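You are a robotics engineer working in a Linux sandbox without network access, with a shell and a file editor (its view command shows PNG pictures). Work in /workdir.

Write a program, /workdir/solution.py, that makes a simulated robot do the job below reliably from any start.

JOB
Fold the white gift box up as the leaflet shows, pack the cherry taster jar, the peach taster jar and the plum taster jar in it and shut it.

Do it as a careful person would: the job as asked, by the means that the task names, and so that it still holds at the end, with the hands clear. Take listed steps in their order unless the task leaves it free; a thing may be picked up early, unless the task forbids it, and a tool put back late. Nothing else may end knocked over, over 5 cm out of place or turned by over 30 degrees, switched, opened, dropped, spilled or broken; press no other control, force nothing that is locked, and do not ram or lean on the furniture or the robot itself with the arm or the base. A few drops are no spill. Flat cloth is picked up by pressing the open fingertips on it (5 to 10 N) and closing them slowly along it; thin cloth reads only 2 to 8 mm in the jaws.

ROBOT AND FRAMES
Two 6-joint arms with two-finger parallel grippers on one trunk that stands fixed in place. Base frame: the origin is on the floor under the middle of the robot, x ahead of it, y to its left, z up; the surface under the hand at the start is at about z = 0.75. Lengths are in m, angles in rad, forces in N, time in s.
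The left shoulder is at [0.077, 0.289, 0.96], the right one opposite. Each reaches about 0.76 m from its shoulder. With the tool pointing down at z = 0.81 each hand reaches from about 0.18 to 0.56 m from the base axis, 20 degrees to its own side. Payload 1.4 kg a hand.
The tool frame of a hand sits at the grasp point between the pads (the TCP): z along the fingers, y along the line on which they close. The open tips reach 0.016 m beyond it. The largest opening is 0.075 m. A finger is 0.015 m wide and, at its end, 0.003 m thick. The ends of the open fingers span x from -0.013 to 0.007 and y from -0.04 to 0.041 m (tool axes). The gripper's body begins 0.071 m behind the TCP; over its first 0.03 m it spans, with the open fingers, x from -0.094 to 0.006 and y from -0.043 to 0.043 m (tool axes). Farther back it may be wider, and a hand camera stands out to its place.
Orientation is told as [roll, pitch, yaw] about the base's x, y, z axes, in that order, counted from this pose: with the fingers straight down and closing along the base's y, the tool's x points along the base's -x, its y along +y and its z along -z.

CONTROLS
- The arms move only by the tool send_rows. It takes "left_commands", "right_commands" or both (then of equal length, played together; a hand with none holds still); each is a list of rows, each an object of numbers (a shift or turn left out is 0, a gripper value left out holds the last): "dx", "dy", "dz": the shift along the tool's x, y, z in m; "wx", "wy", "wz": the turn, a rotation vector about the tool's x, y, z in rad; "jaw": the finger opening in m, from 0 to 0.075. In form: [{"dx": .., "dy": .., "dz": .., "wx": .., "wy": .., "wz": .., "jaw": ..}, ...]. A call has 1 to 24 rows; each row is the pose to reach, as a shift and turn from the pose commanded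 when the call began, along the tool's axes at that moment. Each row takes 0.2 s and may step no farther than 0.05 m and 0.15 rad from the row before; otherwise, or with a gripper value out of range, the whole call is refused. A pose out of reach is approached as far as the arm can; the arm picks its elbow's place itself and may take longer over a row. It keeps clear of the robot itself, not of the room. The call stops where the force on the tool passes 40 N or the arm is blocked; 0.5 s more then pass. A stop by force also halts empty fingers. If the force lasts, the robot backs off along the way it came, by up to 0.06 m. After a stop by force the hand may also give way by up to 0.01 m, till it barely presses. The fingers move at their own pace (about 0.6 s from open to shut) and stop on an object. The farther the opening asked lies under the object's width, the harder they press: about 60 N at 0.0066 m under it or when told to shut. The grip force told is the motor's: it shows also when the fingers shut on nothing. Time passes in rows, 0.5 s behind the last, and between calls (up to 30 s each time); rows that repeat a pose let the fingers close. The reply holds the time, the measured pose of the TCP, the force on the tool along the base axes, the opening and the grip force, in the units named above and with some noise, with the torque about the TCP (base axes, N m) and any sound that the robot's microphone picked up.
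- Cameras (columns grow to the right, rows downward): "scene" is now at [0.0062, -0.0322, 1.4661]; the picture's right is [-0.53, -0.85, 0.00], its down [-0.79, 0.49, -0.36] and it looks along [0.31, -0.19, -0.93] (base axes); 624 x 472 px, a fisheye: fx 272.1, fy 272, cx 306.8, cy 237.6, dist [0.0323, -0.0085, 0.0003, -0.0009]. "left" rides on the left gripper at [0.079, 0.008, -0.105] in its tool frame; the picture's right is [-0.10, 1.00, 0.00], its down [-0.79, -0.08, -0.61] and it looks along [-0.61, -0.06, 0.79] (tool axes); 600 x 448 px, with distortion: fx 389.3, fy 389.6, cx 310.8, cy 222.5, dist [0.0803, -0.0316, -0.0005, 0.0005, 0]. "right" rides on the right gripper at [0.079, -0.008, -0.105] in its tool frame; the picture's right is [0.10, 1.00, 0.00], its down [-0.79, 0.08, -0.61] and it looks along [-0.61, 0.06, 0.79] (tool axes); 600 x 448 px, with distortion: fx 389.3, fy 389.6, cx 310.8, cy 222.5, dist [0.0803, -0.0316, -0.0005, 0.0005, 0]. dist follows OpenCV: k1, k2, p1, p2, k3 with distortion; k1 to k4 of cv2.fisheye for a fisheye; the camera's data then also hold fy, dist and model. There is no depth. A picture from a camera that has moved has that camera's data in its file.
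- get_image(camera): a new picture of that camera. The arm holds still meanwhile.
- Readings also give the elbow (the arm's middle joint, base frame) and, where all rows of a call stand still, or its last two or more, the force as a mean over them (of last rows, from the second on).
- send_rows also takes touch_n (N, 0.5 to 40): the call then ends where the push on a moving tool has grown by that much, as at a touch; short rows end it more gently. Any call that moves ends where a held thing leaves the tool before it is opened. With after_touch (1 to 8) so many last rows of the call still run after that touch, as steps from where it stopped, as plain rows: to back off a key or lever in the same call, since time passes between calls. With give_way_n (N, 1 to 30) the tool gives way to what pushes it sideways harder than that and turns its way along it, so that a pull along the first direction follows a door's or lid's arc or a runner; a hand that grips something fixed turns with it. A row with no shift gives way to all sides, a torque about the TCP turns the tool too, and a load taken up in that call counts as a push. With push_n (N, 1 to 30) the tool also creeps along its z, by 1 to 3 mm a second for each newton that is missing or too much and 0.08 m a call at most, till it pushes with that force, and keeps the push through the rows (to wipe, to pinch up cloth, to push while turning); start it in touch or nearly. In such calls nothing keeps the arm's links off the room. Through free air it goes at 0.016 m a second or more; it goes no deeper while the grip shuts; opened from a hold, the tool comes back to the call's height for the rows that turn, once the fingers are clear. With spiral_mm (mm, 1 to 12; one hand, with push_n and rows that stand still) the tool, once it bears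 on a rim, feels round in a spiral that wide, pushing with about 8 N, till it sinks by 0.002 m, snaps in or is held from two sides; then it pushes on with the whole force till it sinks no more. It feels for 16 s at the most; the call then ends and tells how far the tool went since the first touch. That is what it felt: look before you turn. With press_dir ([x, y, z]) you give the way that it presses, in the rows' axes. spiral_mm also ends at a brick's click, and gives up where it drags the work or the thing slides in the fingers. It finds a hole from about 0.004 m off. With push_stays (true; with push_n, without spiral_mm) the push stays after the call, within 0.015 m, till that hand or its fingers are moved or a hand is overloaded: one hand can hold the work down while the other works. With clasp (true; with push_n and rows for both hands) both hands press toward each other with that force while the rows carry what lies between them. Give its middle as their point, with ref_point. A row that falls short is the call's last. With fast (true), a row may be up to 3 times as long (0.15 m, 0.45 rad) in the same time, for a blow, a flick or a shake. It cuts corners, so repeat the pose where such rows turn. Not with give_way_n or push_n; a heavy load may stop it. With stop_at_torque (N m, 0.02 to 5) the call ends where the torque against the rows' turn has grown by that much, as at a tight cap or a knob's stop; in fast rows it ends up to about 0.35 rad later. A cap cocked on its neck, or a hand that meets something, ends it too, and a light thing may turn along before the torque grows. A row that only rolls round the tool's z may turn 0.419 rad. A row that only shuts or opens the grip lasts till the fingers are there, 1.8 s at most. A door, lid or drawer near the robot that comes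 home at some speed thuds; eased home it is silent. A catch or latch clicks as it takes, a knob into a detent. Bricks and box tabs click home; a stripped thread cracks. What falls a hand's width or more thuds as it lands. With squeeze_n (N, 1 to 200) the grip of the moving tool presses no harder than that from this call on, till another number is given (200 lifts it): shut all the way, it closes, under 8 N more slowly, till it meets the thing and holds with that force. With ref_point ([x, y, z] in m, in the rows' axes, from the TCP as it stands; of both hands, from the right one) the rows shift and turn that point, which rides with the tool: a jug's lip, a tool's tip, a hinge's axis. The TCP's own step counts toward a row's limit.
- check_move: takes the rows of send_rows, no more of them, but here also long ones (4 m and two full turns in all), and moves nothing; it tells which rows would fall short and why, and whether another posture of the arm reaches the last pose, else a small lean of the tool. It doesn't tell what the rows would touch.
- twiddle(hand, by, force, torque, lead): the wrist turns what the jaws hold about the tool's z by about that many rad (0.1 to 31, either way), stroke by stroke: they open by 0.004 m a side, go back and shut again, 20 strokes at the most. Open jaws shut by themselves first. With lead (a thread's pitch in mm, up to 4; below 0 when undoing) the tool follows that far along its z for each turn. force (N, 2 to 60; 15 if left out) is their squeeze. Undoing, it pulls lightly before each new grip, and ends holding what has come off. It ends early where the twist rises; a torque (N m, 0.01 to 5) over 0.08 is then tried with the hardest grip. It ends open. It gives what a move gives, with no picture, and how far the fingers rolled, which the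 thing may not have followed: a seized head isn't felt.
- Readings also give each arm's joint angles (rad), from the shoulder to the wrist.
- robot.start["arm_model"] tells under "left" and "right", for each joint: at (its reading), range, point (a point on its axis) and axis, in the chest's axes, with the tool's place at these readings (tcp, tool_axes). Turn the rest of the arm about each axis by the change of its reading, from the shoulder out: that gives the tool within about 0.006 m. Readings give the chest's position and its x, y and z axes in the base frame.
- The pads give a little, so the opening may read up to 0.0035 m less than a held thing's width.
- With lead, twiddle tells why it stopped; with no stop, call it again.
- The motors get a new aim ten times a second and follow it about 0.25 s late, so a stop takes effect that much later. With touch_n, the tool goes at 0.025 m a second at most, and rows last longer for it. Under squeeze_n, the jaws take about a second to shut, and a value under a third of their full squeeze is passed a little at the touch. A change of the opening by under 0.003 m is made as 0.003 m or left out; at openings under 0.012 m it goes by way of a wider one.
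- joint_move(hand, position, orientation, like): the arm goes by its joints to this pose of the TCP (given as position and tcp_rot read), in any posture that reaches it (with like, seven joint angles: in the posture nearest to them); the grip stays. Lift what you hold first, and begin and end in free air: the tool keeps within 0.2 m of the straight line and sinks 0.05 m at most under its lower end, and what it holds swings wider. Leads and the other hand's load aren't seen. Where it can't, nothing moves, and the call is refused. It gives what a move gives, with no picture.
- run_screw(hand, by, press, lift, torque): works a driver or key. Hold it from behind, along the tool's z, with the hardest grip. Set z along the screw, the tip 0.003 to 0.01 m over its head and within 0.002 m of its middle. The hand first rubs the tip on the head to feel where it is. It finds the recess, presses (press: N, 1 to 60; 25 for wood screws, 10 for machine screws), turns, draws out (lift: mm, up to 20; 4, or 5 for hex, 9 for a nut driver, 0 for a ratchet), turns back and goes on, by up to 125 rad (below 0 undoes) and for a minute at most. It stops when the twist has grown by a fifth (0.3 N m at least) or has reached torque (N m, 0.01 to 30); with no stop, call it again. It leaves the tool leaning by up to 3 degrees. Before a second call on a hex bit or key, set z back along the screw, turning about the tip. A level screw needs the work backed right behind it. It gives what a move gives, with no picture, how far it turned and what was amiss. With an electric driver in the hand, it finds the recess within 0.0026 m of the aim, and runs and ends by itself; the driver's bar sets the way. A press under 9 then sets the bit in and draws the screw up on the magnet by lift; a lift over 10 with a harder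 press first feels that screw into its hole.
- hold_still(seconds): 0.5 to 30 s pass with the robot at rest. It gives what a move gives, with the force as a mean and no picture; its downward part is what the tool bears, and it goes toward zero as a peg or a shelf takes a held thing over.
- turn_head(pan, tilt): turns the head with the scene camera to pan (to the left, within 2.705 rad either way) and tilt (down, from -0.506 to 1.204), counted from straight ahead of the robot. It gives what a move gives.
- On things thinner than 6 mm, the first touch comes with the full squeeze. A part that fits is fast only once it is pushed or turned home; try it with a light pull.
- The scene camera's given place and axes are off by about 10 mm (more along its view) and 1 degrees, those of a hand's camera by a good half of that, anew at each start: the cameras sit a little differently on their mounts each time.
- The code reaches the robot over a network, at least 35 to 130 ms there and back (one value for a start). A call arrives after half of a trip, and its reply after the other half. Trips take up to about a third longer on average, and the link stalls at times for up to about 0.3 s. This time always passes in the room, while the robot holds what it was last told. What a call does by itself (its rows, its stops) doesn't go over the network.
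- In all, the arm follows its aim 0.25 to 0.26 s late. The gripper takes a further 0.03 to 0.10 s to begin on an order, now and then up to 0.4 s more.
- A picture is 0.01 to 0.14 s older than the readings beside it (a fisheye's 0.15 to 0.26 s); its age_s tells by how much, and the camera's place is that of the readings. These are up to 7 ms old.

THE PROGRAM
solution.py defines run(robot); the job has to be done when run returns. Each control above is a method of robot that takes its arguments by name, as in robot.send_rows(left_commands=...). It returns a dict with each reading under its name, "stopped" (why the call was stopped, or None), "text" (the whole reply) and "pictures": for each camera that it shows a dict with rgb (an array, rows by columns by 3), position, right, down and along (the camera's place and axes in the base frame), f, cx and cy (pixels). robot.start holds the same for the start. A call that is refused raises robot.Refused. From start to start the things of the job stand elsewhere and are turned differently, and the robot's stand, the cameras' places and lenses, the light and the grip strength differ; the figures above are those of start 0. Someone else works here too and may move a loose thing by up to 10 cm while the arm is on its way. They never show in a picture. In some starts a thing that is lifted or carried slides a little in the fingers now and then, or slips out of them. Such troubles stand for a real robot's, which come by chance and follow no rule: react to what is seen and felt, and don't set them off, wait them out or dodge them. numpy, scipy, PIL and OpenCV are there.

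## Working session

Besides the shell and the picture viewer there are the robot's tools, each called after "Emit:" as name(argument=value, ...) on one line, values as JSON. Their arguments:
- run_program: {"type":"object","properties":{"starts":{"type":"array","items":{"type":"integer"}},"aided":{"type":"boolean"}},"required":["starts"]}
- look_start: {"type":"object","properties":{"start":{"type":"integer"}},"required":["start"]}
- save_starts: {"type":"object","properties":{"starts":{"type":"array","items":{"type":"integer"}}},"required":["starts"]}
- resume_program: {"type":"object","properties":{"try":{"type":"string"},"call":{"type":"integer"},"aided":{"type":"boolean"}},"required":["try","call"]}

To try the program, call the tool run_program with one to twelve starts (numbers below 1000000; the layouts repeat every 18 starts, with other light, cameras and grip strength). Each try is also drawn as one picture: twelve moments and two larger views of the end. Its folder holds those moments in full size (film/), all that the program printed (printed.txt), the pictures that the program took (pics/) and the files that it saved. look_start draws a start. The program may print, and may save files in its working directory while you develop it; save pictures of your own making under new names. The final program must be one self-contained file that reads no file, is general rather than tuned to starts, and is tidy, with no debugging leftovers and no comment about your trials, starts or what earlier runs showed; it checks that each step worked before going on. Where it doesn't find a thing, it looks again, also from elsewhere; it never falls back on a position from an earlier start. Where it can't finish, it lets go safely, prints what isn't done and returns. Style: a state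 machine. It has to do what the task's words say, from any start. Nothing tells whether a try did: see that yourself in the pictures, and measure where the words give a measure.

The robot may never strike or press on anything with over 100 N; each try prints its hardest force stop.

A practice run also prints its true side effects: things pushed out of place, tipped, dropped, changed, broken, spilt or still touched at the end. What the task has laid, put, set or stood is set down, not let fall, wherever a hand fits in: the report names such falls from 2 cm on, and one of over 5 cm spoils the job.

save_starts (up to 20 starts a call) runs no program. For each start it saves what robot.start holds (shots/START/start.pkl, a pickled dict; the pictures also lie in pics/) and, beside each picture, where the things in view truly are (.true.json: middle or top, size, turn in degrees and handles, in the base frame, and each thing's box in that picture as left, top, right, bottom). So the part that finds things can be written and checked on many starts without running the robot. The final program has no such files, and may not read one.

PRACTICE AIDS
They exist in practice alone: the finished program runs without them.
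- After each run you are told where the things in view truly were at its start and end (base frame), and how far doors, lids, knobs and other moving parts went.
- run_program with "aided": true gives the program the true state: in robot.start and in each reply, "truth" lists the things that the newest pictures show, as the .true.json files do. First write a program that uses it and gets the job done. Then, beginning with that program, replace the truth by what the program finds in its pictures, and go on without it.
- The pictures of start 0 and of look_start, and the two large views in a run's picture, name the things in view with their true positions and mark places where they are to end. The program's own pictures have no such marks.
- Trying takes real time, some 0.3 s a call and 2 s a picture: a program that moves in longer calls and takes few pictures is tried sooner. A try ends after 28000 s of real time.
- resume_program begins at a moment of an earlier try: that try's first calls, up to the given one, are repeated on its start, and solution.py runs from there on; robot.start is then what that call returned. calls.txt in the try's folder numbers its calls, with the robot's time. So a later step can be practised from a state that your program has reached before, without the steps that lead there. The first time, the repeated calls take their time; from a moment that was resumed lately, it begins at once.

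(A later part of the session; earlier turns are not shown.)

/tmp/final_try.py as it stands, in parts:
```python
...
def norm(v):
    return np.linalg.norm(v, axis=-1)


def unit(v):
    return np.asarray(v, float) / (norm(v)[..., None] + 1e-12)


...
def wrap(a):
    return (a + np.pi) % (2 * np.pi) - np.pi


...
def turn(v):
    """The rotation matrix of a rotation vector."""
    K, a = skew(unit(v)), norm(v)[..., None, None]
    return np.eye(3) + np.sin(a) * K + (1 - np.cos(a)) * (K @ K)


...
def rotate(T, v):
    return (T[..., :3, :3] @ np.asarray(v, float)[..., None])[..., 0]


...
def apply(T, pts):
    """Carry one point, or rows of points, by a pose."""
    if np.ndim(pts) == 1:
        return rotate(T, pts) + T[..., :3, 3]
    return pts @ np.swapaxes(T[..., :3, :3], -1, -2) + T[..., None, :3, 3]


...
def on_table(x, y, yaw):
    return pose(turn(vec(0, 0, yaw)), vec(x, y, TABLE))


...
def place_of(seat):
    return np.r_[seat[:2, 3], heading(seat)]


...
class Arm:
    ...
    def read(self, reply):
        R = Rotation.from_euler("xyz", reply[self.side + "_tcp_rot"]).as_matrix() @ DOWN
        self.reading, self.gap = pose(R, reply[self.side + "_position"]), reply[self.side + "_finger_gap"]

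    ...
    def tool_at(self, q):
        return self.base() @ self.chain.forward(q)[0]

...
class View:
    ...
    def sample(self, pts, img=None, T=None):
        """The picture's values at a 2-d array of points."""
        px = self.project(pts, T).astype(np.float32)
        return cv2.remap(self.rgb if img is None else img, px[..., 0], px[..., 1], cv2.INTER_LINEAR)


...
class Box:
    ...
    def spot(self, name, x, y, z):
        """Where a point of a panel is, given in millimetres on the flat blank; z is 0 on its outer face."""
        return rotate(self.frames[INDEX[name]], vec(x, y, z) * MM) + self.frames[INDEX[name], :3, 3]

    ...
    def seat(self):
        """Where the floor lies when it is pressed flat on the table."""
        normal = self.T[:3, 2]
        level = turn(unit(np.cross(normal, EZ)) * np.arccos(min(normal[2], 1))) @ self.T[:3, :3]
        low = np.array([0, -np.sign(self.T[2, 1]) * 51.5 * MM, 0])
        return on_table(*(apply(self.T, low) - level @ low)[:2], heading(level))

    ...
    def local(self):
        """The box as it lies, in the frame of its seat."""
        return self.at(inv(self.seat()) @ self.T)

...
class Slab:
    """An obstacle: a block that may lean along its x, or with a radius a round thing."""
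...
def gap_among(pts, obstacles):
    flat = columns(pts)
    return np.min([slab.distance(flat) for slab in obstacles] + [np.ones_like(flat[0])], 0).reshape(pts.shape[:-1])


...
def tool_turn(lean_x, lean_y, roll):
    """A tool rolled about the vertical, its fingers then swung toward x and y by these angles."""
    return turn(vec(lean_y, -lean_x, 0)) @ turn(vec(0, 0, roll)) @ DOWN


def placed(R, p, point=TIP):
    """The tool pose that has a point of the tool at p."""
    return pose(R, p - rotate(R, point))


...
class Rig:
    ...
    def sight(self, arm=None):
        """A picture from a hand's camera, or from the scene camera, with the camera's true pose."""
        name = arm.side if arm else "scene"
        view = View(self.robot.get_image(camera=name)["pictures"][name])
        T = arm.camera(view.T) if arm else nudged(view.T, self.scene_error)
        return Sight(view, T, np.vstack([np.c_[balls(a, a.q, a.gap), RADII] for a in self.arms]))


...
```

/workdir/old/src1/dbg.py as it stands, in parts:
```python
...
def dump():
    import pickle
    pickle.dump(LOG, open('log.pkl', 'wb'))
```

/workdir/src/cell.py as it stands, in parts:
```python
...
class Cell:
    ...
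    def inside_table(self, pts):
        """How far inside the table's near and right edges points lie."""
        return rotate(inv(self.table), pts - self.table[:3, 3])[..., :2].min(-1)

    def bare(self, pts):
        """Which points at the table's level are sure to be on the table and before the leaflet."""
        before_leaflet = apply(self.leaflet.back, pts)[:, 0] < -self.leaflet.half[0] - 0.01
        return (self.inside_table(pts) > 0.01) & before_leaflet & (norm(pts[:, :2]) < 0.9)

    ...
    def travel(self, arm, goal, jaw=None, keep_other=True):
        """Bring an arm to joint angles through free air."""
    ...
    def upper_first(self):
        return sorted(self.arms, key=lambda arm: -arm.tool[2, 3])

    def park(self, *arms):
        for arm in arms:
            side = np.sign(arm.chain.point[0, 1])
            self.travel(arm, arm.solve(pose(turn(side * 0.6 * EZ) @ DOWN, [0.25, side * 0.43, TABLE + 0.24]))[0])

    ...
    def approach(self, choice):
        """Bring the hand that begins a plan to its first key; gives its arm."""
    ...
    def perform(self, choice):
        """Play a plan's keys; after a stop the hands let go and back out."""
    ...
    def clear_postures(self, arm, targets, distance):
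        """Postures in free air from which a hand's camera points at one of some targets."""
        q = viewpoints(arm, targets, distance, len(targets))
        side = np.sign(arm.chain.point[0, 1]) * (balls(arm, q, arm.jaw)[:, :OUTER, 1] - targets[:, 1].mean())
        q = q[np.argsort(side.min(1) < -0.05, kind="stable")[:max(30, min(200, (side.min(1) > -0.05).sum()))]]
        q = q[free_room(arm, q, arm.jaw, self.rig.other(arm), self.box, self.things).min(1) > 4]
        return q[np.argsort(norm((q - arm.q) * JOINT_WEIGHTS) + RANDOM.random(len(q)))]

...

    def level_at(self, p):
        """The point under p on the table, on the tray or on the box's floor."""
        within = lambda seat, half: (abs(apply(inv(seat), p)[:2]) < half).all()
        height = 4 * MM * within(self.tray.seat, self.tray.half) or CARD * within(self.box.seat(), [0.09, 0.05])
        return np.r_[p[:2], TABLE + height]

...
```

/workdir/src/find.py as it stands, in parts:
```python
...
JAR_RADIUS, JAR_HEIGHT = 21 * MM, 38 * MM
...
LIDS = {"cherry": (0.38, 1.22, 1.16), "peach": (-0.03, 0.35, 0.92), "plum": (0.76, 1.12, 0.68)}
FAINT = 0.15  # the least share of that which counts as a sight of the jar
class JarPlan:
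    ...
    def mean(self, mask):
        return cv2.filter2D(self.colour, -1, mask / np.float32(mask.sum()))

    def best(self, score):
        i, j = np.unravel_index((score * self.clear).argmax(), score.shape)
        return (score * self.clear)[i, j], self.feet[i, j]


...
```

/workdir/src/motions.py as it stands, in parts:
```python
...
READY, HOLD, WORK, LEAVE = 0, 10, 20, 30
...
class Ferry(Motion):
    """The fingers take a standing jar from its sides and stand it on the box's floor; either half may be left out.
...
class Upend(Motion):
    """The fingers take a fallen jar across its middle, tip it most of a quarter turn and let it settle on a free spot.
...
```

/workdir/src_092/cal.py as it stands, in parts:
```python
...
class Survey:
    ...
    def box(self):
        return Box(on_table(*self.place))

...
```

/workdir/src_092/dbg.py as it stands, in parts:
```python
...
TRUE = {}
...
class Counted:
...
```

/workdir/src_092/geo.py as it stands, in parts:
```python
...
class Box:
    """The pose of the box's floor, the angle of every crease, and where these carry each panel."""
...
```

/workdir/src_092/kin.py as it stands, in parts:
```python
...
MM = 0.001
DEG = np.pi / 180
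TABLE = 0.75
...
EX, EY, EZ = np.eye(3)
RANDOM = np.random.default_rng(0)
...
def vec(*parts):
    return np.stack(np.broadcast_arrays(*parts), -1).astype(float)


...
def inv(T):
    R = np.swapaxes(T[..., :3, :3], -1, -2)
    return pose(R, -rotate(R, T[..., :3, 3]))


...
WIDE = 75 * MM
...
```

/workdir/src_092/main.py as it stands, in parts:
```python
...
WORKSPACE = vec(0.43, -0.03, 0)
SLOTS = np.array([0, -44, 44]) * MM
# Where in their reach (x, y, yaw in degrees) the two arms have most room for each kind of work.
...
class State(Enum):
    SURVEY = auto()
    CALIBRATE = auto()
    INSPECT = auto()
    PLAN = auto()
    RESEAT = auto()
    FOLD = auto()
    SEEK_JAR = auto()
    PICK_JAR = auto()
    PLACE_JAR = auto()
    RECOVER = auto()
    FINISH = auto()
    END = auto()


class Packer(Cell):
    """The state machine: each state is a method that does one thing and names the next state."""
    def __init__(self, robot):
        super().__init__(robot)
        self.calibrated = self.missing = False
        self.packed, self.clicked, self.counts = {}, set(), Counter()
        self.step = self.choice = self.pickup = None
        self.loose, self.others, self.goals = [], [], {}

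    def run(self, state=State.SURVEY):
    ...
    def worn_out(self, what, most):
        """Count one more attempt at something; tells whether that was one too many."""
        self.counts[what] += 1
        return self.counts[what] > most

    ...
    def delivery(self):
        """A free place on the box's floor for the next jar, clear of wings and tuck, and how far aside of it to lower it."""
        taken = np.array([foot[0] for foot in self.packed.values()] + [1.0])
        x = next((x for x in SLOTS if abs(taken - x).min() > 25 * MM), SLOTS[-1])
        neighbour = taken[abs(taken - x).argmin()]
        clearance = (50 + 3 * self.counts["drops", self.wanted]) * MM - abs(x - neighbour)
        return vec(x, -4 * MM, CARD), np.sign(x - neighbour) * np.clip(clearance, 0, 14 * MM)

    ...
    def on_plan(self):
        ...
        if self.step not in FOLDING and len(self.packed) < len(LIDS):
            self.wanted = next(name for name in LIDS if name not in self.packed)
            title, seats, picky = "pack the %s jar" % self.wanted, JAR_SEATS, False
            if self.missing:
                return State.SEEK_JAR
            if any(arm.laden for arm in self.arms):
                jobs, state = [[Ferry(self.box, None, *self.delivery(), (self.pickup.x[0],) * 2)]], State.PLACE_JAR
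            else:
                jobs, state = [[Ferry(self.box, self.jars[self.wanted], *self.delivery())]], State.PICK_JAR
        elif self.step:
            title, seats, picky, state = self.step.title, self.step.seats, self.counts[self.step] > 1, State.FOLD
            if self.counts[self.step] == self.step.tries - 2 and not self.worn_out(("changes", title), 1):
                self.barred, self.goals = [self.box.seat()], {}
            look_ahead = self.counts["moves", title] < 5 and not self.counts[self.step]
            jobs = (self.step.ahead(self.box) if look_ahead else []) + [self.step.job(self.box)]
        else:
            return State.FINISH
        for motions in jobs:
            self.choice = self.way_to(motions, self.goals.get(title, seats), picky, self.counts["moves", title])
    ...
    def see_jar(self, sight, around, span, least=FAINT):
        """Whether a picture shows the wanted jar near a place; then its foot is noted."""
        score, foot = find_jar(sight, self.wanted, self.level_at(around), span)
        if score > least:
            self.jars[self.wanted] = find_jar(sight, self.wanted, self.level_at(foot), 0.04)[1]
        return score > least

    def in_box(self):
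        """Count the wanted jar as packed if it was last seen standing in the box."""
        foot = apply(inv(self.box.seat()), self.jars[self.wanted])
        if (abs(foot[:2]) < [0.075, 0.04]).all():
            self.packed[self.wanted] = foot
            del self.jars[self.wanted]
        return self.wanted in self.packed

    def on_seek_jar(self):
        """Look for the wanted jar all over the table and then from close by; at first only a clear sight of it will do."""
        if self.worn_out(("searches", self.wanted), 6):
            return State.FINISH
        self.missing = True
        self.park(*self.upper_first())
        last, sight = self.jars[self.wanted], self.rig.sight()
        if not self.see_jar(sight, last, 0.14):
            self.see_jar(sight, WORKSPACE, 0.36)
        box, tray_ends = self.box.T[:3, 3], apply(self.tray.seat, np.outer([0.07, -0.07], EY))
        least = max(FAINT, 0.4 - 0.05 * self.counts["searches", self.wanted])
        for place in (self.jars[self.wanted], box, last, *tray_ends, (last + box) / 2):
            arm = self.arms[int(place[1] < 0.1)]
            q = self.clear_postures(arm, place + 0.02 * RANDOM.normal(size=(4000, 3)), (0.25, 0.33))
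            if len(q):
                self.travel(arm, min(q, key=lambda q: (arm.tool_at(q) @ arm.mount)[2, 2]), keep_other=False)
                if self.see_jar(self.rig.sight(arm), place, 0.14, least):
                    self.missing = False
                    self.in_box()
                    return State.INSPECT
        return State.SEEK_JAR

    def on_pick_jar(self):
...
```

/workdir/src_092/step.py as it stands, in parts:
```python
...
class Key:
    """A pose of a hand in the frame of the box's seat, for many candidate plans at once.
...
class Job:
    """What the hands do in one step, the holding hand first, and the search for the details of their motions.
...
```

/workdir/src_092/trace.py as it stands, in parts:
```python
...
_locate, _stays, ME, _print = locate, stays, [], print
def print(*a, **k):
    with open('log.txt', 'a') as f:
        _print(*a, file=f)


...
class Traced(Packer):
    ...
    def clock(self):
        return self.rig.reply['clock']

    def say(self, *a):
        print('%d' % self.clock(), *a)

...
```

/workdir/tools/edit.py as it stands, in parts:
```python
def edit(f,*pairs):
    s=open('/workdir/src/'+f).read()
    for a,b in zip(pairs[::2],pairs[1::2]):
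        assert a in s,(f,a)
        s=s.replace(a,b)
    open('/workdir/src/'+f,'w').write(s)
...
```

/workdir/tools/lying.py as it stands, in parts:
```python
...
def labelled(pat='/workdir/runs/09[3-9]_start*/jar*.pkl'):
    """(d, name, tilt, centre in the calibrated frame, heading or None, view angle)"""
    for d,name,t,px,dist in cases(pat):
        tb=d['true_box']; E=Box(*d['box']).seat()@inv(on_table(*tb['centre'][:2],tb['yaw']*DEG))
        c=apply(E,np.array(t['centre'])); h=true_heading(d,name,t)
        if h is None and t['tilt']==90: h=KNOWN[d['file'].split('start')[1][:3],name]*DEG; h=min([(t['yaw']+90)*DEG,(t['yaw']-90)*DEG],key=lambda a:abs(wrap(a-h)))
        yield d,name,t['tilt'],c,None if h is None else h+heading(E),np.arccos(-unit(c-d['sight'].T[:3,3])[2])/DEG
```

```bash
cd /workdir; cat > /tmp/ed.py <<'E'
s=open('/workdir/old/find_092.py').read()
s+='''

def find_lying_jar(sight, name, feet, turns):
    """How well the outline of a lying jar fits at the best of some places, that place, and the heading of its lid."""
    colour = np.log(cv2.GaussianBlur(sight.view.rgb, (0, 0), 0.8) + np.float32(8))
    colour[sight.hidden > 0] = np.nan
    middles, tint, found = feet[:, None] + JAR_RADIUS * EZ, unit(LIDS[name] - np.mean(LIDS[name])), []
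    at = lambda pts: sight.view.sample(middles + pts * MM, colour, sight.T)
    step = lambda pts, out: at(pts - 2.5 * out) - at(pts + 2.5 * out)
    sharp = lambda steps: np.nan_to_num(np.tanh(steps / 0.15)).mean(1)
    angles, lengths = np.linspace(-1.1, 1.1, 7)[:, None], np.linspace(-16, 17, 7)[:, None]
    for yaw in np.linspace(-np.pi, np.pi, turns, endpoint=False):
        axis = turn(yaw * EZ) @ EX
        side = unit(np.cross(sight.T[:3, 3] - middles, axis))
        arc = 20 * (np.sin(angles) * side + np.cos(angles) * np.cross(axis, side))
        edges = [step(*edge) for s in (1, -1) for edge in ((arc + 19 * s * axis, axis), (lengths * axis + 20 * s * side, side))]
        score = (sum(sharp(norm(edge)) for edge in edges) + 2 * sharp(step(arc + 8 * axis, axis) @ tint)) / 6
        found.append((score.max(), feet[score.argmax()], yaw))
    return max(found, key=lambda each: each[0])
'''
open('/workdir/src/find.py','w').write(s)
E
python3 /tmp/ed.py; cat > tools/lyeval.py <<'E'
exec(open('/workdir/tools/lying.py').read())
from multiprocessing import Pool
L=[x for x in labelled() if x[2]==90 and x[0]['tag'] not in ('near','scene')]
def search(s,name,around,ok):
    feet=(around+vec(*np.mgrid[-30:31,-30:31]*4*MM,0)).reshape(-1,3); feet=feet[ok(feet)]
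    s0,p,yaw=find_lying_jar(s,name,feet,24)
    s1,p,yaw=find_lying_jar(s,name,(p+vec(*np.mgrid[-6:7,-6:7]*MM,0)).reshape(-1,3),90)
    return s0,s1,p,yaw
def one(i):
    d,name,tilt,c,h,ang=L[i]; s=d['sight']; foot=c-[0,0,0.021]; t0=time.time()
    E=Box(*d['box']).seat()@inv(on_table(*d['true_box']['centre'][:2],d['true_box']['yaw']*DEG))
    others=[apply(E,np.array(t['centre'])) for k,t in d['true'].items() if k!=name]
    def allowed(p):
        ok=np.min([norm((p-o)[...,:2]) for o in others],0)>0.035
        if 'table' in d: ok&=rotate(inv(d['table']),p-d['table'][:3,3])[...,:2].min(-1)>0.0; ok&=apply(inv(d['leaflet']),p)[...,0]<-0.11
        return ok
    around=foot+np.r_[np.random.default_rng(i).uniform(-0.03,0.03,2),0]
    s0,s1,p,yaw=search(s,name,around,allowed); t0=time.time()-t0
    f0,f1,q,_=search(s,name,around,lambda p:allowed(p)&(norm(p-foot)>0.035))
    e=(p-foot)@turn(h*EZ)*1000
    return (d['file'][14:],name,ang,s0,s1,f0,f1,e[0],e[1],wrap(yaw-h)/DEG,t0,min(norm((q-o)[:2]) for o in others+[foot])*1000)
cv2.setNumThreads(1)
R=Pool(2).map(one,range(len(L)))
pickle.dump(R,open('/tmp/R.pkl','wb'))
for r in R:
    if abs(r[9])>15 or abs(r[7])>6 or abs(r[8])>6 or r[6]>0.8 or r[4]<0.85: print(*[('%.2f'%v if isinstance(v,(float,np.floating)) else v) for v in r])
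for name in LIDS:
    A=np.array([r[2:] for r in R if r[1]==name and abs(r[9])<20 and np.hypot(r[7],r[8])<15],float); F=np.array([r[6] for r in R if r[1]==name])
    print(name,len(A),'of',len(F),'true',np.percentile(A[:,2],[0,10,50]).round(2),'false',np.percentile(F,[50,90,100]).round(2),'err',A[:,5:8].std(0).round(1),'t',A[:,8].mean().round(1))
E
time OMP_NUM_THREADS=1 python3 tools/lyeval.py
```

```text
093_start148/jar89.pkl plum 11.36 0.94 0.95 0.75 0.81 -0.26 -2.34 2.93 1.75 103.84
093_start148/jar91.pkl plum 8.52 0.96 0.96 0.80 0.82 1.55 0.69 -1.07 1.83 115.78
093_start148/jar93.pkl cherry 28.97 0.94 0.95 0.77 0.80 0.21 -1.15 5.93 1.80 39.19
093_start148/jar95.pkl plum 16.43 0.91 0.95 0.88 0.89 1.57 -1.80 -1.07 1.71 108.85
093_start148/jar97.pkl plum 13.93 0.89 0.94 0.78 0.85 -0.40 1.45 2.93 1.63 102.58
093_start150/jar86.pkl cherry 22.54 0.96 0.98 0.81 0.83 0.87 1.75 3.54 1.58 43.49
093_start150/jar88.pkl cherry 43.08 0.96 0.98 0.77 0.81 -1.12 2.37 -8.46 1.90 41.88
093_start150/jar90.pkl cherry 18.29 0.77 0.80 0.75 0.80 2.67 -18.49 91.54 1.93 37.93
093_start157/jar92.pkl plum 15.75 0.81 0.84 0.74 0.78 29.98 2.02 -175.78 1.75 50.64
093_start157/jar96.pkl plum 10.90 0.95 0.96 0.83 0.85 5.77 1.75 0.22 1.73 96.28
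094_start146/jar94.pkl cherry 19.75 0.86 0.96 0.80 0.91 -1.26 -2.87 6.70 1.90 29.68
094_start146/jar98.pkl peach 8.85 0.92 0.96 0.73 0.83 25.31 6.37 -170.30 1.52 47.78
094_start146/jar98.pkl plum 19.47 0.93 0.96 0.78 0.82 2.38 -2.17 -2.30 1.51 100.49
094_start146/jar100.pkl peach 34.84 0.98 1.00 0.77 0.97 1.35 0.46 1.70 1.70 29.77
094_start146/jar102.pkl peach 11.96 0.99 1.00 0.75 0.84 2.38 4.01 -2.30 1.70 32.83
094_start146/jar102.pkl plum 22.34 0.92 0.97 0.76 0.80 0.89 -2.98 -2.30 1.61 40.63
094_start146/jar104.pkl peach 8.62 0.89 0.92 0.75 0.78 24.38 12.74 -170.30 1.60 35.39
094_start151/jar98.pkl cherry 16.59 0.95 0.99 0.80 0.85 -3.20 1.13 -0.01 1.60 35.51
094_start151/jar100.pkl cherry 8.96 0.98 0.99 0.81 0.85 -3.51 1.30 -0.01 1.51 33.67
094_start151/jar100.pkl peach 24.22 0.99 1.00 0.80 0.88 -2.79 1.37 -4.01 1.48 29.77
094_start151/jar100.pkl plum 27.93 0.89 0.97 0.80 0.83 -0.42 -1.70 -5.01 1.53 46.35
094_start151/jar102.pkl cherry 8.30 0.97 0.99 0.80 0.88 -2.53 1.63 -0.01 1.87 35.77
094_start151/jar102.pkl peach 23.04 0.98 1.00 0.80 0.84 -1.93 2.21 -4.01 1.74 31.79
094_start151/jar102.pkl plum 26.38 0.96 0.98 0.79 0.86 -1.10 -2.97 -1.01 1.63 34.84
094_start151/jar106.pkl cherry 5.92 0.99 0.99 0.88 0.91 -2.99 1.60 3.99 1.55 39.18
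094_start151/jar106.pkl peach 15.82 1.00 1.00 0.80 0.88 -2.28 1.33 -0.01 1.47 30.49
094_start151/jar106.pkl plum 18.24 0.92 0.93 0.92 0.93 -32.53 77.35 -133.01 1.59 38.49
094_start151/jar108.pkl peach 21.74 0.91 0.92 0.72 0.81 -15.05 2.58 -176.01 1.49 35.92
094_start151/jar108.pkl plum 15.67 0.91 0.97 0.80 0.83 -1.46 -2.16 -5.01 1.47 42.72
094_start152/jar99.pkl cherry 14.14 0.88 0.94 0.83 0.88 -10.72 -3.30 -173.77 1.48 38.84
094_start152/jar99.pkl peach 22.35 0.99 1.00 0.80 0.83 0.86 -0.69 4.23 1.16 39.17
094_start152/jar101.pkl cherry 16.85 0.81 0.84 0.81 0.84 -96.09 -26.30 18.23 1.09 46.30
094_start152/jar101.pkl peach 18.76 1.00 1.00 0.83 0.85 1.22 -3.20 4.23 1.44 32.40
094_start152/jar101.pkl plum 5.81 0.77 0.80 0.77 0.80 -132.74 -33.89 47.23 0.98 30.65
094_start152/jar105.pkl cherry 9.57 0.97 0.99 0.86 0.88 0.05 -1.05 2.23 1.14 39.43
094_start152/jar105.pkl peach 14.22 0.99 1.00 0.81 0.88 1.97 0.41 4.23 1.30 30.71
094_start152/jar105.pkl plum 9.73 0.75 0.78 0.75 0.78 -123.63 -72.63 23.23 1.36 52.57
094_start152/jar107.pkl cherry 10.16 0.82 0.89 0.82 0.89 -73.41 -54.34 90.23 1.11 48.51
094_start152/jar107.pkl peach 4.19 0.97 0.99 0.87 0.90 2.67 -0.12 -7.77 1.35 31.26
094_start152/jar107.pkl plum 24.22 0.76 0.81 0.76 0.81 -146.06 -43.53 27.23 1.13 46.63
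094_start152/jar109.pkl cherry 42.63 0.97 1.00 0.80 0.82 -0.34 0.15 -1.77 0.93 44.92
094_start155/jar104.pkl peach 9.27 0.94 1.00 0.83 0.84 0.76 1.27 2.93 1.12 79.68
094_start155/jar106.pkl plum 20.41 0.90 0.94 0.84 0.87 -1.32 -2.86 -1.07 0.92 36.26
094_start155/jar108.pkl cherry 13.01 0.93 0.96 0.77 0.82 2.24 -0.10 -0.07 1.02 36.62
094_start155/jar110.pkl peach 25.24 0.96 1.00 0.77 0.82 1.21 0.99 -5.07 1.24 86.90
094_start155/jar112.pkl peach 30.60 0.99 1.00 0.82 0.85 4.88 3.05 -1.07 1.02 34.51
094_start155/jar112.pkl plum 22.70 0.91 0.94 0.84 0.86 -1.32 -2.52 -1.07 1.46 36.78
094_start160/jar95.pkl cherry 40.28 0.87 0.92 0.84 0.87 29.54 -1.41 174.15 1.49 48.73
094_start160/jar95.pkl plum 21.39 0.84 0.87 0.84 0.87 35.24 104.70 -148.85 0.95 49.52
094_start160/jar99.pkl cherry 16.62 0.94 0.97 0.72 0.81 2.58 2.56 2.15 1.48 31.86
094_start160/jar101.pkl plum 9.21 0.77 0.79 0.77 0.79 -82.15 -16.16 -0.85 1.44 40.15
094_start160/jar103.pkl cherry 28.97 0.94 0.99 0.75 0.81 0.31 2.61 -1.85 1.55 33.16
cherry 23 of 28 true [0.94 0.96 0.98] false [0.81 0.88 0.91] err [1.7 1.5 3.5] t 1.5
peach 17 of 20 true [0.97 0.98 1.  ] false [0.83 0.88 0.97] err [1.8 2.1 3.7] t 1.4
plum 23 of 30 true [0.93 0.94 0.96] false [0.8  0.87 0.93] err [2.  2.1 2.2] t 1.5
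real	1m56.528s
user	3m35.423s
sys	0m0.699s
```

```bash
cd /workdir; cat > /tmp/ed.py <<'E'
s=open('/workdir/old/find_092.py').read()
s+='''

def find_lying_jar(sight, name, feet, turns):
    """How well the outline of a lying jar fits at the best of some places, that place, and the heading of its lid."""
    colour = np.log(cv2.GaussianBlur(sight.view.rgb, (0, 0), 0.8) + np.float32(8)) * (1 - sight.hidden[..., None])
    middles, tint, found = feet[:, None] + JAR_RADIUS * EZ, unit(LIDS[name] - np.mean(LIDS[name])), []
    angles, lengths = np.linspace(-1.1, 1.1, 7)[:, None], np.linspace(-16, 17, 7)[:, None]

    def sharpness(pts, out, measure=norm):
        """How much of a line has a step in colour across it and none along it."""
        inner, outer = (sight.view.sample(middles + (pts + s * out) * MM, colour, sight.T) for s in (-2.5, 2.5))
        across, along = measure(inner - outer), norm(np.gradient(inner + outer, axis=1)) / 2
        return (across / (abs(across) + 0.06 + ALONG * along) * (np.minimum(inner, outer)[..., 0] > 2)).mean(1)

    for yaw in np.linspace(-np.pi, np.pi, turns, endpoint=False):
        axis = turn(yaw * EZ) @ EX
        side = unit(np.cross(sight.T[:3, 3] - middles, axis))
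        arc = 20 * (np.sin(angles) * side + np.cos(angles) * np.cross(axis, side))
        outline = sum(sharpness(arc + 19 * s * axis, axis) + sharpness(lengths * axis + 20 * s * side, side) for s in (1, -1))
        score = (outline + 2 * sharpness(arc + 8 * axis, axis, lambda step: step @ tint)) / 6
        found.append((score.max(), feet[score.argmax()], yaw))
    return max(found, key=lambda each: each[0])
'''
open('/workdir/src/find.py','w').write(s)
E
python3 /tmp/ed.py; python3 - <<'E'
s=open('/workdir/tools/lyeval.py').read()
s=s.replace("L=[x for x in labelled() if x[2]==90 and x[0]['tag'] not in ('near','scene')]","""def whole(d,c):
    s=d['sight']; ring=c+0.024*vec(np.cos(np.arange(12)*0.524),np.sin(np.arange(12)*0.524),0)
    return (s.view.sample(ring[None],1-s.hidden,s.T)>0.9).all()
L=[x for x in labelled() if x[2]==90 and x[0]['tag'] not in ('near','scene')]
ALONG=float(sys.argv[1])""")
s=s[:s.index("for r in R:")]+"""
W=[whole(x[0],x[3]) for x in L]
good=lambda r:abs(r[9])<20 and np.hypot(r[7],r[8])<12
for r,w in zip(R,W):
    if w and not good(r): print('BAD',*[('%.2f'%v if isinstance(v,(float,np.floating)) else v) for v in r])
print('partial wrong',sorted(round(float(r[4]),2) for r,w in zip(R,W) if not w and not good(r)))
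for name in LIDS:
    A=np.array([r[2:] for r,w in zip(R,W) if r[1]==name and w and good(r)],float); F=np.array([r[6] for r in R if r[1]==name])
    print(name,len(A),'true',np.percentile(A[:,2],[0,10,50]).round(2),'false',np.percentile(F,[50,90,100]).round(2),'err',A[:,5:8].std(0).round(1),'t',A[:,8].mean().round(1))
"""
open('/workdir/tools/lyeval.py','w').write(s)
E
for a in 0 1; do OMP_NUM_THREADS=1 python3 tools/lyeval.py $a; done
```

```text
partial wrong [0.73, 0.74, 0.74, 0.74, 0.75, 0.78, 0.78, 0.79, 0.8, 0.84, 0.85, 0.85, 0.86, 0.87]
cherry 23 true [0.85 0.86 0.89] false [0.76 0.81 0.83] err [1.8 1.5 2.8] t 1.5
peach 17 true [0.88 0.89 0.92] false [0.77 0.81 0.87] err [1.6 1.9 2.1] t 1.5
plum 24 true [0.83 0.84 0.86] false [0.75 0.79 0.83] err [2.  2.7 1.7] t 1.4
BAD 094_start151/jar102.pkl peach 23.04 0.68 0.69 0.46 0.51 -13.81 0.28 -176.01 1.60 34.31
BAD 094_start155/jar106.pkl plum 20.41 0.56 0.57 0.56 0.57 67.58 36.20 94.93 1.47 76.66
partial wrong [0.49, 0.53, 0.53, 0.53, 0.54, 0.54, 0.56, 0.59, 0.62, 0.63, 0.65, 0.66, 0.68, 0.69]
cherry 23 true [0.62 0.66 0.71] false [0.52 0.58 0.65] err [1.8 1.6 2.8] t 1.5
peach 16 true [0.67 0.72 0.76] false [0.52 0.55 0.6 ] err [1.7 2.2 1.3] t 1.5
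plum 23 true [0.61 0.61 0.66] false [0.52 0.56 0.58] err [2.2 2.1 1.5] t 1.6
```

```bash
cd /workdir; cat > /tmp/ed.py <<'E'
exec(open('/workdir/tools/edit.py').read())
edit('find.py','''        """How much of a line has a step in colour across it and none along it."""
        inner, outer = (sight.view.sample(middles + (pts + s * out) * MM, colour, sight.T) for s in (-2.5, 2.5))
        across, along = measure(inner - outer), norm(np.gradient(inner + outer, axis=1)) / 2
        return (across / (abs(across) + 0.06 + ALONG * along) * (np.minimum(inner, outer)[..., 0] > 2)).mean(1)
''','''        """How much of a line has a step in colour across it."""
        inner, outer = (sight.view.sample(middles + (pts + s * out) * MM, colour, sight.T) for s in (-2.5, 2.5))
        step = measure(inner - outer) * (np.minimum(inner, outer)[..., 0] > 2)
        return (step / (abs(step) + SOFT)).mean(1)
''','''        outline = sum(sharpness(arc + 19 * s * axis, axis) + sharpness(lengths * axis + 20 * s * side, side) for s in (1, -1))
        score = (outline + 2 * sharpness(arc + 8 * axis, axis, lambda step: step @ tint)) / 6
''','''        lines = [sharpness(*line) for s in (1, -1) for line in ((arc + 19 * s * axis, axis), (lengths * axis + 20 * s * side, side))]
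        lines += [sharpness(arc + 8 * axis, axis, lambda step: step @ tint), 1 - sharpness(arc + 13.5 * axis, 0.8 * axis) * EVEN]
        score = np.mean(lines, 0) - SPREAD * np.std(lines[:5], 0)
''')
s=open('/workdir/tools/lyeval.py').read()
s=s.replace("ALONG=float(sys.argv[1])","SOFT,EVEN,SPREAD=map(float,sys.argv[1:4])")
open('/workdir/tools/lyeval.py','w').write(s)
E
python3 /tmp/ed.py; for a in "0.06 0 1" "0.1 1 0.5" "0.15 0.6 0.5"; do echo $a; OMP_NUM_THREADS=1 python3 tools/lyeval.py $a; done
```

```text
0.06 0 1
BAD 094_start151/jar106.pkl plum 18.24 0.81 0.82 0.81 0.82 -30.56 77.04 -129.01 1.73 37.32
partial wrong [0.67, 0.69, 0.72, 0.73, 0.73, 0.74, 0.75, 0.79, 0.79, 0.8, 0.8, 0.86, 0.86]
cherry 23 true [0.84 0.85 0.88] false [0.72 0.79 0.83] err [1.7 1.9 3.2] t 1.7
peach 17 true [0.85 0.87 0.92] false [0.76 0.82 0.85] err [1.8 1.6 3.2] t 1.7
plum 23 true [0.78 0.83 0.84] false [0.72 0.77 0.82] err [2.  2.  2.7] t 1.7
0.1 1 0.5
partial wrong [0.55, 0.55, 0.58, 0.58, 0.61, 0.61, 0.61, 0.62, 0.62, 0.69, 0.71]
cherry 23 true [0.72 0.72 0.77] false [0.57 0.62 0.69] err [2.  1.8 3.1] t 1.6
peach 17 true [0.73 0.75 0.81] false [0.6  0.66 0.71] err [1.8 2.2 1.8] t 1.6
plum 24 true [0.68 0.71 0.74] false [0.55 0.61 0.63] err [2.  2.9 2.1] t 1.7
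0.15 0.6 0.5
BAD 094_start151/jar100.pkl plum 27.93 0.60 0.61 0.50 0.54 -0.72 15.56 6.99 1.01 48.04
partial wrong [0.52, 0.55, 0.55, 0.57, 0.57, 0.58, 0.59, 0.6, 0.6, 0.67, 0.7]
cherry 23 true [0.69 0.69 0.76] false [0.55 0.61 0.67] err [1.9 1.7 3.2] t 1.3
peach 17 true [0.71 0.73 0.8 ] false [0.6  0.65 0.7 ] err [1.7 1.9 2.1] t 1.2
plum 23 true [0.66 0.69 0.71] false [0.54 0.6  0.62] err [1.9 2.2 2. ] t 1.2
```

```bash
cd /workdir; sed -n '/^def find_lying_jar/,$p' src/find.py; diff <(sed -n '1,/^def find_lying_jar/p' src/find.py) old/find_092.py; diff -r src src_092 | grep -c '^[<>]'; sed -n '/^class Upend/,/^class Crimp/p' src/motions.py | head -5
```

```text
def find_lying_jar(sight, name, feet, turns):
    """How well the outline of a lying jar fits at the best of some places, that place, and the heading of its lid."""
    colour = np.log(cv2.GaussianBlur(sight.view.rgb, (0, 0), 0.8) + np.float32(8)) * (1 - sight.hidden[..., None])
    middles, tint, found = feet[:, None] + JAR_RADIUS * EZ, unit(LIDS[name] - np.mean(LIDS[name])), []
    angles, lengths = np.linspace(-1.1, 1.1, 7)[:, None], np.linspace(-16, 17, 7)[:, None]

    def sharpness(pts, out, measure=norm):
        """How much of a line has a step in colour across it."""
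        inner, outer = (sight.view.sample(middles + (pts + s * out) * MM, colour, sight.T) for s in (-2.5, 2.5))
        step = measure(inner - outer) * (np.minimum(inner, outer)[..., 0] > 2)
        return (step / (abs(step) + SOFT)).mean(1)

    for yaw in np.linspace(-np.pi, np.pi, turns, endpoint=False):
        axis = turn(yaw * EZ) @ EX
        side = unit(np.cross(sight.T[:3, 3] - middles, axis))
        arc = 20 * (np.sin(angles) * side + np.cos(angles) * np.cross(axis, side))
        lines = [sharpness(*line) for s in (1, -1) for line in ((arc + 19 * s * axis, axis), (lengths * axis + 20 * s * side, side))]
        lines += [sharpness(arc + 8 * axis, axis, lambda step: step @ tint), 1 - sharpness(arc + 13.5 * axis, 0.8 * axis) * EVEN]
        score = np.mean(lines, 0) - SPREAD * np.std(lines[:5], 0)
        found.append((score.max(), feet[score.argmax()], yaw))
    return max(found, key=lambda each: each[0])
116,118d115
< 
< 
< def find_lying_jar(sight, name, feet, turns):
57
class Upend(Motion):
    """The fingers take a fallen jar across its middle, tip it most of a quarter turn and let it settle on a free spot.

    The hand comes from the side of the lid, which points along one of some headings.
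    """
```

```bash
cd /workdir; cat > /tmp/ed.py <<'E'
exec(open('/workdir/tools/edit.py').read())
s=open('/workdir/old/find_092.py').read()
s+='''

def find_lying_jar(sight, name, feet, turns):
    """How well a jar on its side fits a close picture at the best of some places, that place, and the heading of its lid.

    Such a jar shows two ends, two flanks, and an even lid whose colour is deeper than that of the glass.
    """
    colour = np.log(cv2.GaussianBlur(sight.view.rgb, (0, 0), 0.8) + np.float32(8)) * (1 - sight.hidden[..., None])
    middles, tint, found = feet[:, None] + JAR_RADIUS * EZ, unit(LIDS[name] - np.mean(LIDS[name])), []
    angles, lengths = np.linspace(-1.1, 1.1, 7)[:, None], np.linspace(-16, 17, 7)[:, None]

    def edge(pts, out, measure=norm):
        """How much of a line, given in millimetres from the jar's middle, has a step in colour across it."""
        inner, outer = (sight.view.sample(middles + (pts + s * out) * MM, colour, sight.T) for s in (-2.5, 2.5))
        step = measure(inner - outer) * (np.minimum(inner, outer)[..., 0] > 2)
        return (step / (abs(step) + 0.1)).mean(1)

    for yaw in np.linspace(-np.pi, np.pi, turns, endpoint=False):
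        axis = turn(yaw * EZ) @ EX
        side = unit(np.cross(sight.T[:3, 3] - middles, axis))
        arc = 20 * (np.sin(angles) * side + np.cos(angles) * np.cross(axis, side))
        edges = [edge(arc + s * axis, axis) for s in (19, -19)] + [edge(lengths * axis + s * side, side) for s in (20, -20)]
        edges.append(edge(arc + 8 * axis, axis, lambda step: step @ tint))
        score = np.mean(edges + [1 - edge(arc + 13.5 * axis, 0.8 * axis)], 0) - 0.5 * np.std(edges, 0)
        found.append((score.max(), feet[score.argmax()], yaw))
    return max(found, key=lambda each: each[0])
'''
open('/workdir/src/find.py','w').write(s)

s=open('/workdir/src/motions.py').read()
a=s.index('class Upend'); b=s.index('class Crimp')
s=s[:a]+'''class Upend(Motion):
    """The fingers take a lying jar from the side of its lid, tip it nearly upright and let it settle on a free spot.

    Where that is out of reach they only swing it round, still lying.
    """
    PAD = vec(-1, 0, 8) * MM

    def __init__(self, cell, source, facing, only_swing):
        self.cell, self.box, self.source, self.facing = cell, cell.box.local(), source, facing
        swing, lean, self.tips = ((1.2, 1.9), (-0.6, 0.8), (0, 0)) if only_swing else ((-2.5, 2.5), (0.1, 0.9), (1.0, 1.5))
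        self.bounds = [(-0.12, 0.12), (-0.12, 0.12), swing, lean, self.tips, (-1, 1)]

    def keys(self, dx, dy, swing, lean, tip, flip):
        def grasp(share, height=0):
            R = turn(vec(0, 0, self.facing + share * swing)) @ tool_turn(share * tip - lean, 0, np.pi * (flip < 0))
            height = height * MM + JAR_RADIUS * (np.cos(share * tip) + np.sin(share * tip))
            return placed(R, self.source + vec(share * dx, share * dy, height), self.PAD)

        holding = lambda T, *force, **pace: Key(WORK, T, 0, self.box, *force, gap=2 * JAR_RADIUS, **pace)
        keys = [Key(WORK, grasp(0, 40), WIDE, self.box), Key(WORK, grasp(0), WIDE, self.box, speed=0.06, rest=1, exact=True),
                holding(grasp(0), rest=6, squeeze_n=40), *[holding(grasp(share, 30)) for share in (0, 1 / 3, 2 / 3, 1)],
                holding(grasp(1, 10), speed=0.06, rest=1, exact=True), holding(grasp(1), -3.5 * EZ, speed=0.025, rest=2),
                Key(WORK, grasp(1), 62 * MM, self.box, speed=0.03, rest=3), Key(WORK, grasp(1, 40), 62 * MM, self.box)]
        for key in keys:
            key.fixed = True
        return keys

    def flaws(self, dx, dy, swing, lean, tip, flip):
        return [10 * dx, 10 * dy, 0.5 * swing, 8 * (self.tips[1] - tip)]

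    def rooms(self, dx, dy, *_):
        """The spot is clear of other things and of the table's edge, and either well on the tray or well off it."""
        under = self.source + vec(dx, dy, -1)
        return [abs(gap_among(under, self.cell.things)) / (20 * MM) - 0.7, self.cell.inside_table(under) / (30 * MM) - 1]


'''+s[b:]
open('/workdir/src/motions.py','w').write(s)

edit('cell.py','''    def level_at(self, p):''','''    def look_down(self, place):
        """A picture of a place from close above it, if a hand can get there."""
        arm = self.arms[int(place[1] < 0.1)]
        q = self.clear_postures(arm, place + 0.02 * RANDOM.normal(size=(4000, 3)), (0.25, 0.33))
        if len(q):
            self.travel(arm, min(q, key=lambda q: (arm.tool_at(q) @ arm.mount)[2, 2]), keep_other=False)
        return self.rig.sight(arm)

    def spots(self, around, count, step):
        """Places in a square round another, on its level and outside the box and the other jars."""
        spots = self.level_at(around) + vec(*np.mgrid[-count:count + 1, -count:count + 1] * step, 0).reshape(-1, 3)
        taken = self.waiting_jars + [Slab(*place_of(self.box.seat()), 0.18, 0.1, 0.05)]
        return np.vstack([around, spots[self.bare(spots) & (gap_among(spots, taken) > 14 * MM)]])

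    def level_at(self, p):''')

edit('main.py','''SLOTS = np.array''','''ALL_OVER = [WORKSPACE + vec(x, y, TABLE) for y in (-0.15, 0.05, -0.33, 0.25) for x in (0.09, -0.09)]
SLOTS = np.array''',
'''    PICK_JAR = auto()
''','''    RIGHT_JAR = auto()
    PICK_JAR = auto()
''',
'''        self.step = self.choice = self.pickup = None
''','''        self.step = self.choice = self.pickup = self.facing = None
''',
'''            else:
                jobs, state = [[Ferry(self.box, self.jars[self.wanted], *self.delivery())]], State.PICK_JAR
''','''            elif self.facing is not None:
                ways = [Upend(self, self.jars[self.wanted], self.facing, only_swing) for only_swing in (False, True)]
                jobs, state = [[max(ways, key=lambda way: min(Job(self, way).best().room, 0))]], State.RIGHT_JAR
            else:
                jobs, state = [[Ferry(self.box, self.jars[self.wanted], *self.delivery())]], State.PICK_JAR
''',
'''    def in_box(self):''','''    def see_lying_jar(self, sight, around):
        """Whether a picture shows the wanted jar on its side, and a second one from right above; then its pose is noted."""
        def sighting(sight, around, count):
            rough = find_lying_jar(sight, self.wanted, self.spots(around, count, 4 * MM), 24)[1]
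            return find_lying_jar(sight, self.wanted, self.spots(rough, 6, MM), 90)

        score, foot, facing = sighting(sight, around, 35)
        if score > 0.62:
            score, foot, facing = sighting(self.look_down(foot), foot, 10)
            if score > 0.72 - 0.01 * self.counts["searches", self.wanted]:
                self.jars[self.wanted], self.facing = foot, facing
        return self.facing is not None

    def in_box(self):''',
'''        """Look for the wanted jar all over the table and then from close by; at first only a clear sight of it will do."""
''','''        """Look for the wanted jar from the head and then from close by.

        At first only a clear sight of it standing in a likely place will do; later it may also lie, and anywhere.
        """
''',
'''        self.missing = True
''','''        self.missing, self.facing, searches = True, None, self.counts["searches", self.wanted]
''',
'''        least = max(FAINT, 0.4 - 0.05 * self.counts["searches", self.wanted])
        for place in (self.jars[self.wanted], box, last, *tray_ends, (last + box) / 2):
            arm = self.arms[int(place[1] < 0.1)]
            q = self.clear_postures(arm, place + 0.02 * RANDOM.normal(size=(4000, 3)), (0.25, 0.33))
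            if len(q):
                self.travel(arm, min(q, key=lambda q: (arm.tool_at(q) @ arm.mount)[2, 2]), keep_other=False)
                if self.see_jar(self.rig.sight(arm), place, 0.14, least):
                    self.missing = False
                    self.in_box()
                    return State.INSPECT
        return State.SEEK_JAR
''','''        least, further = max(FAINT, 0.4 - 0.05 * searches), searches > 1
        for place in [self.jars[self.wanted], box, last, *tray_ends, (last + box) / 2] + ALL_OVER * further:
            sight = self.look_down(place)
            if self.see_jar(sight, place, 0.14, least) or further and self.see_lying_jar(sight, place):
                self.missing = False
                self.in_box()
                return State.INSPECT
        return State.SEEK_JAR

    def on_right_jar(self):
        """Stand a fallen jar up, and look for it anew."""
        self.approach(self.choice)
        if self.worn_out(("rightings", self.wanted), 4):
            return State.FINISH
        self.missing, self.counts["searches", self.wanted] = True, 0
        self.perform(self.choice)
        self.jars[self.wanted] = self.jars[self.wanted] + vec(*self.choice.x[:2], 0)
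        return State.SEEK_JAR
''')
E
python3 /tmp/ed.py; cat >> src/trace.py <<'E'

    def see_lying_jar(self, sight, around):
        global find_lying_jar
        real, seen = find_lying_jar, []
        def noted(*a):
            r = real(*a)
            if a[3] > 50: seen.append('%.2f (%.3f %.3f) h%d' % (r[0], *r[1][:2], r[2] / DEG))
            return r
        find_lying_jar = noted
        try:
            return Packer.see_lying_jar(self, sight, around)
        finally:
            find_lying_jar = real
            self.say('lying', *seen, 'true', [(t['centre'], t['yaw'], t['tilt']) for n, t in TRUE.items() if isinstance(n, str) and self.wanted in n and 'centre' in t])
E
tail -32 src/trace.py | head -20 | cut -c1-80; ./final.sh /tmp/f.py; python3 tools/lint.py /tmp/f.py; cat exp/e50.py; grep -n "def level_at" -A6 src/cell.py; grep -n "^TABLE" src/*.py
```

```text
        rig, seat = self.rig, self.box.seat()
        def noted(motions, **pace):
            r = Rig.move_together(rig, motions, **pace)
            if len(motions) > 1 or 'speed' in pace:
                note(rig, '   .', list(motions)[-1], seat)
            return r
        rig.move_together = noted
        try:
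            Packer.perform(self, choice)
        finally:
            del rig.move_together

    def see_jar(self, sight, around, span, *least):
        score, foot = find_jar(sight, self.wanted, self.level_at(around), span)
        r = Packer.see_jar(self, sight, around, span, *least)
        true = [t['centre'] for n, t in TRUE.items() if isinstance(n, str) and s
        self.say('jar %s %.2f' % (self.wanted, score), (self.jars[self.wanted] i
        return r

    def see_lying_jar(self, sight, around):
unused local cover slide
unused local beside blank_outline
unused local label find_jar
unused local lid find_jar
unused local lengths find_lying_jar
unused local shoulder balls
unused local back balls
unused local first follow
unused local stage moments
unused local hand moments
unused local hold strain
unused local borne strain
unused local start keys
unused local end keys
unused local first flaws
unused local second flaws
unused local later flaws
unused local flat wing_job
unused local grey add_fingertips
unused local unheard due
unused local untried due
unused local curls part_way
unused globals {'run', 'ear_step'}
unused attrs set() methods set()
def run(robot):
    c = restore(robot, BLOB, Traced)
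    c.STOP = lambda c: c.box["front"] > 14 and not c.loose or c.counts[FOLDING[0]] >= 3 and not c.loose
    c.run(State.PLAN)
209:    def level_at(self, p):
210-        """The point under p on the table, on the tray or on the box's floor."""
211-        within = lambda seat, half: (abs(apply(inv(seat), p)[:2]) < half).all()
212-        height = 4 * MM * within(self.tray.seat, self.tray.half) or CARD * within(self.box.seat(), [0.09, 0.05])
213-        return np.r_[p[:2], TABLE + height]
214-
215-    def survey_table(self):
src/find.py:26:TABLE_CORNER = path_samples([(0, 0.9), (0, 0), (0.55, 0)], 10 * MM)
src/kin.py:14:TABLE = 0.75
```

```bash
cd /workdir; cat > /tmp/ed.py <<'E'
exec(open('/workdir/tools/edit.py').read())
edit('cell.py','''        return np.vstack([around, spots[self.bare(spots) & (gap_among(spots, taken) > 14 * MM)]])
''','''        free = self.bare(spots) & (gap_among(spots, taken) > 14 * MM)
        return spots[free] if free.any() else spots
''')
edit('main.py','''self.pickup = self.facing = None''','''self.pickup = None''',
'''        self.loose, self.others, self.goals = [], [], {}
''','''        self.loose, self.others, self.goals, self.lying = [], [], {}, {}
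''',
'''            elif self.facing is not None:
                ways = [Upend(self, self.jars[self.wanted], self.facing, only_swing) for only_swing in (False, True)]
''','''            elif self.wanted in self.lying:
                ways = [Upend(self, self.jars[self.wanted], self.lying[self.wanted], only_swing) for only_swing in (False, True)]
''',
'''                self.jars[self.wanted], self.facing = foot, facing
        return self.facing is not None
''','''                self.jars[self.wanted], self.lying[self.wanted] = foot, facing
        return self.wanted in self.lying
''',
'''        self.missing, self.facing, searches = True, None, self.counts["searches", self.wanted]
''','''        self.missing, self.lying, searches = True, {}, self.counts["searches", self.wanted]
''')
E
python3 /tmp/ed.py; cat > exp/e54.py <<'E'
def jar_truth():
    return {k: t for k in LIDS for n, t in TRUE.items() if isinstance(n, str) and k in n and 'centre' in t}


class Test(Traced):
    def due(self, steps):
        return []

    def on_inspect(self):
        return State.PLAN

    def way_to(self, motions, *_):
        return Job(self, *motions).best()

    def on_plan(self):
        if self.calibrated and not self.testing or not self.missing and not self.lying:
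            return State.END
        return Traced.on_plan(self)


def run(robot):
    c = Test(Counted(robot))
    c.testing = False
    Packer.run(c)
    c.testing = True
    rng = np.random.default_rng(int(abs(c.box.T[0, 3]) * 1e6))
    for name in rng.permutation(list(LIDS)):
        name = str(name)
        try:
            c.wanted, c.packed = name, {k: vec(1, 0, 0) for k in LIDS if k != name}
            for _ in range(12):
                m = Upend(c, c.jars[name], rng.uniform(-np.pi, np.pi), False)
                m.bounds[:2] = [(v - 0.02, v + 0.02) for v in rng.uniform([-0.1, -0.17], [0.1, 0.08])]
                h = rng.uniform(-2.5, 2.5); m.bounds[2] = (h - 0.3, h + 0.3); m.bounds[4] = (1.25, 1.5)
                ch = Job(c, m).best(effort=0)
                if ch.room > 0.3: break
            c.approach(ch); c.perform(ch); c.park(*c.upper_first()); c.rig.sight()
            t, t0 = jar_truth()[name], c.clock()
            Packer.run(c, State.SEEK_JAR)
            c.rig.sight(); u = jar_truth()[name]
            _print(name, t['centre'], t['tilt'], '->', u['centre'], u['tilt'], 'est', c.jars[name].round(3), 'rightings', c.counts['rightings', name], 'troubles', c.counts['troubles'], 't %d' % (c.clock() - t0))
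        except Exception:
            _print(traceback.format_exc()[-300:])
E
./mk.sh exp/e54.py
```

```text
(no output)
```

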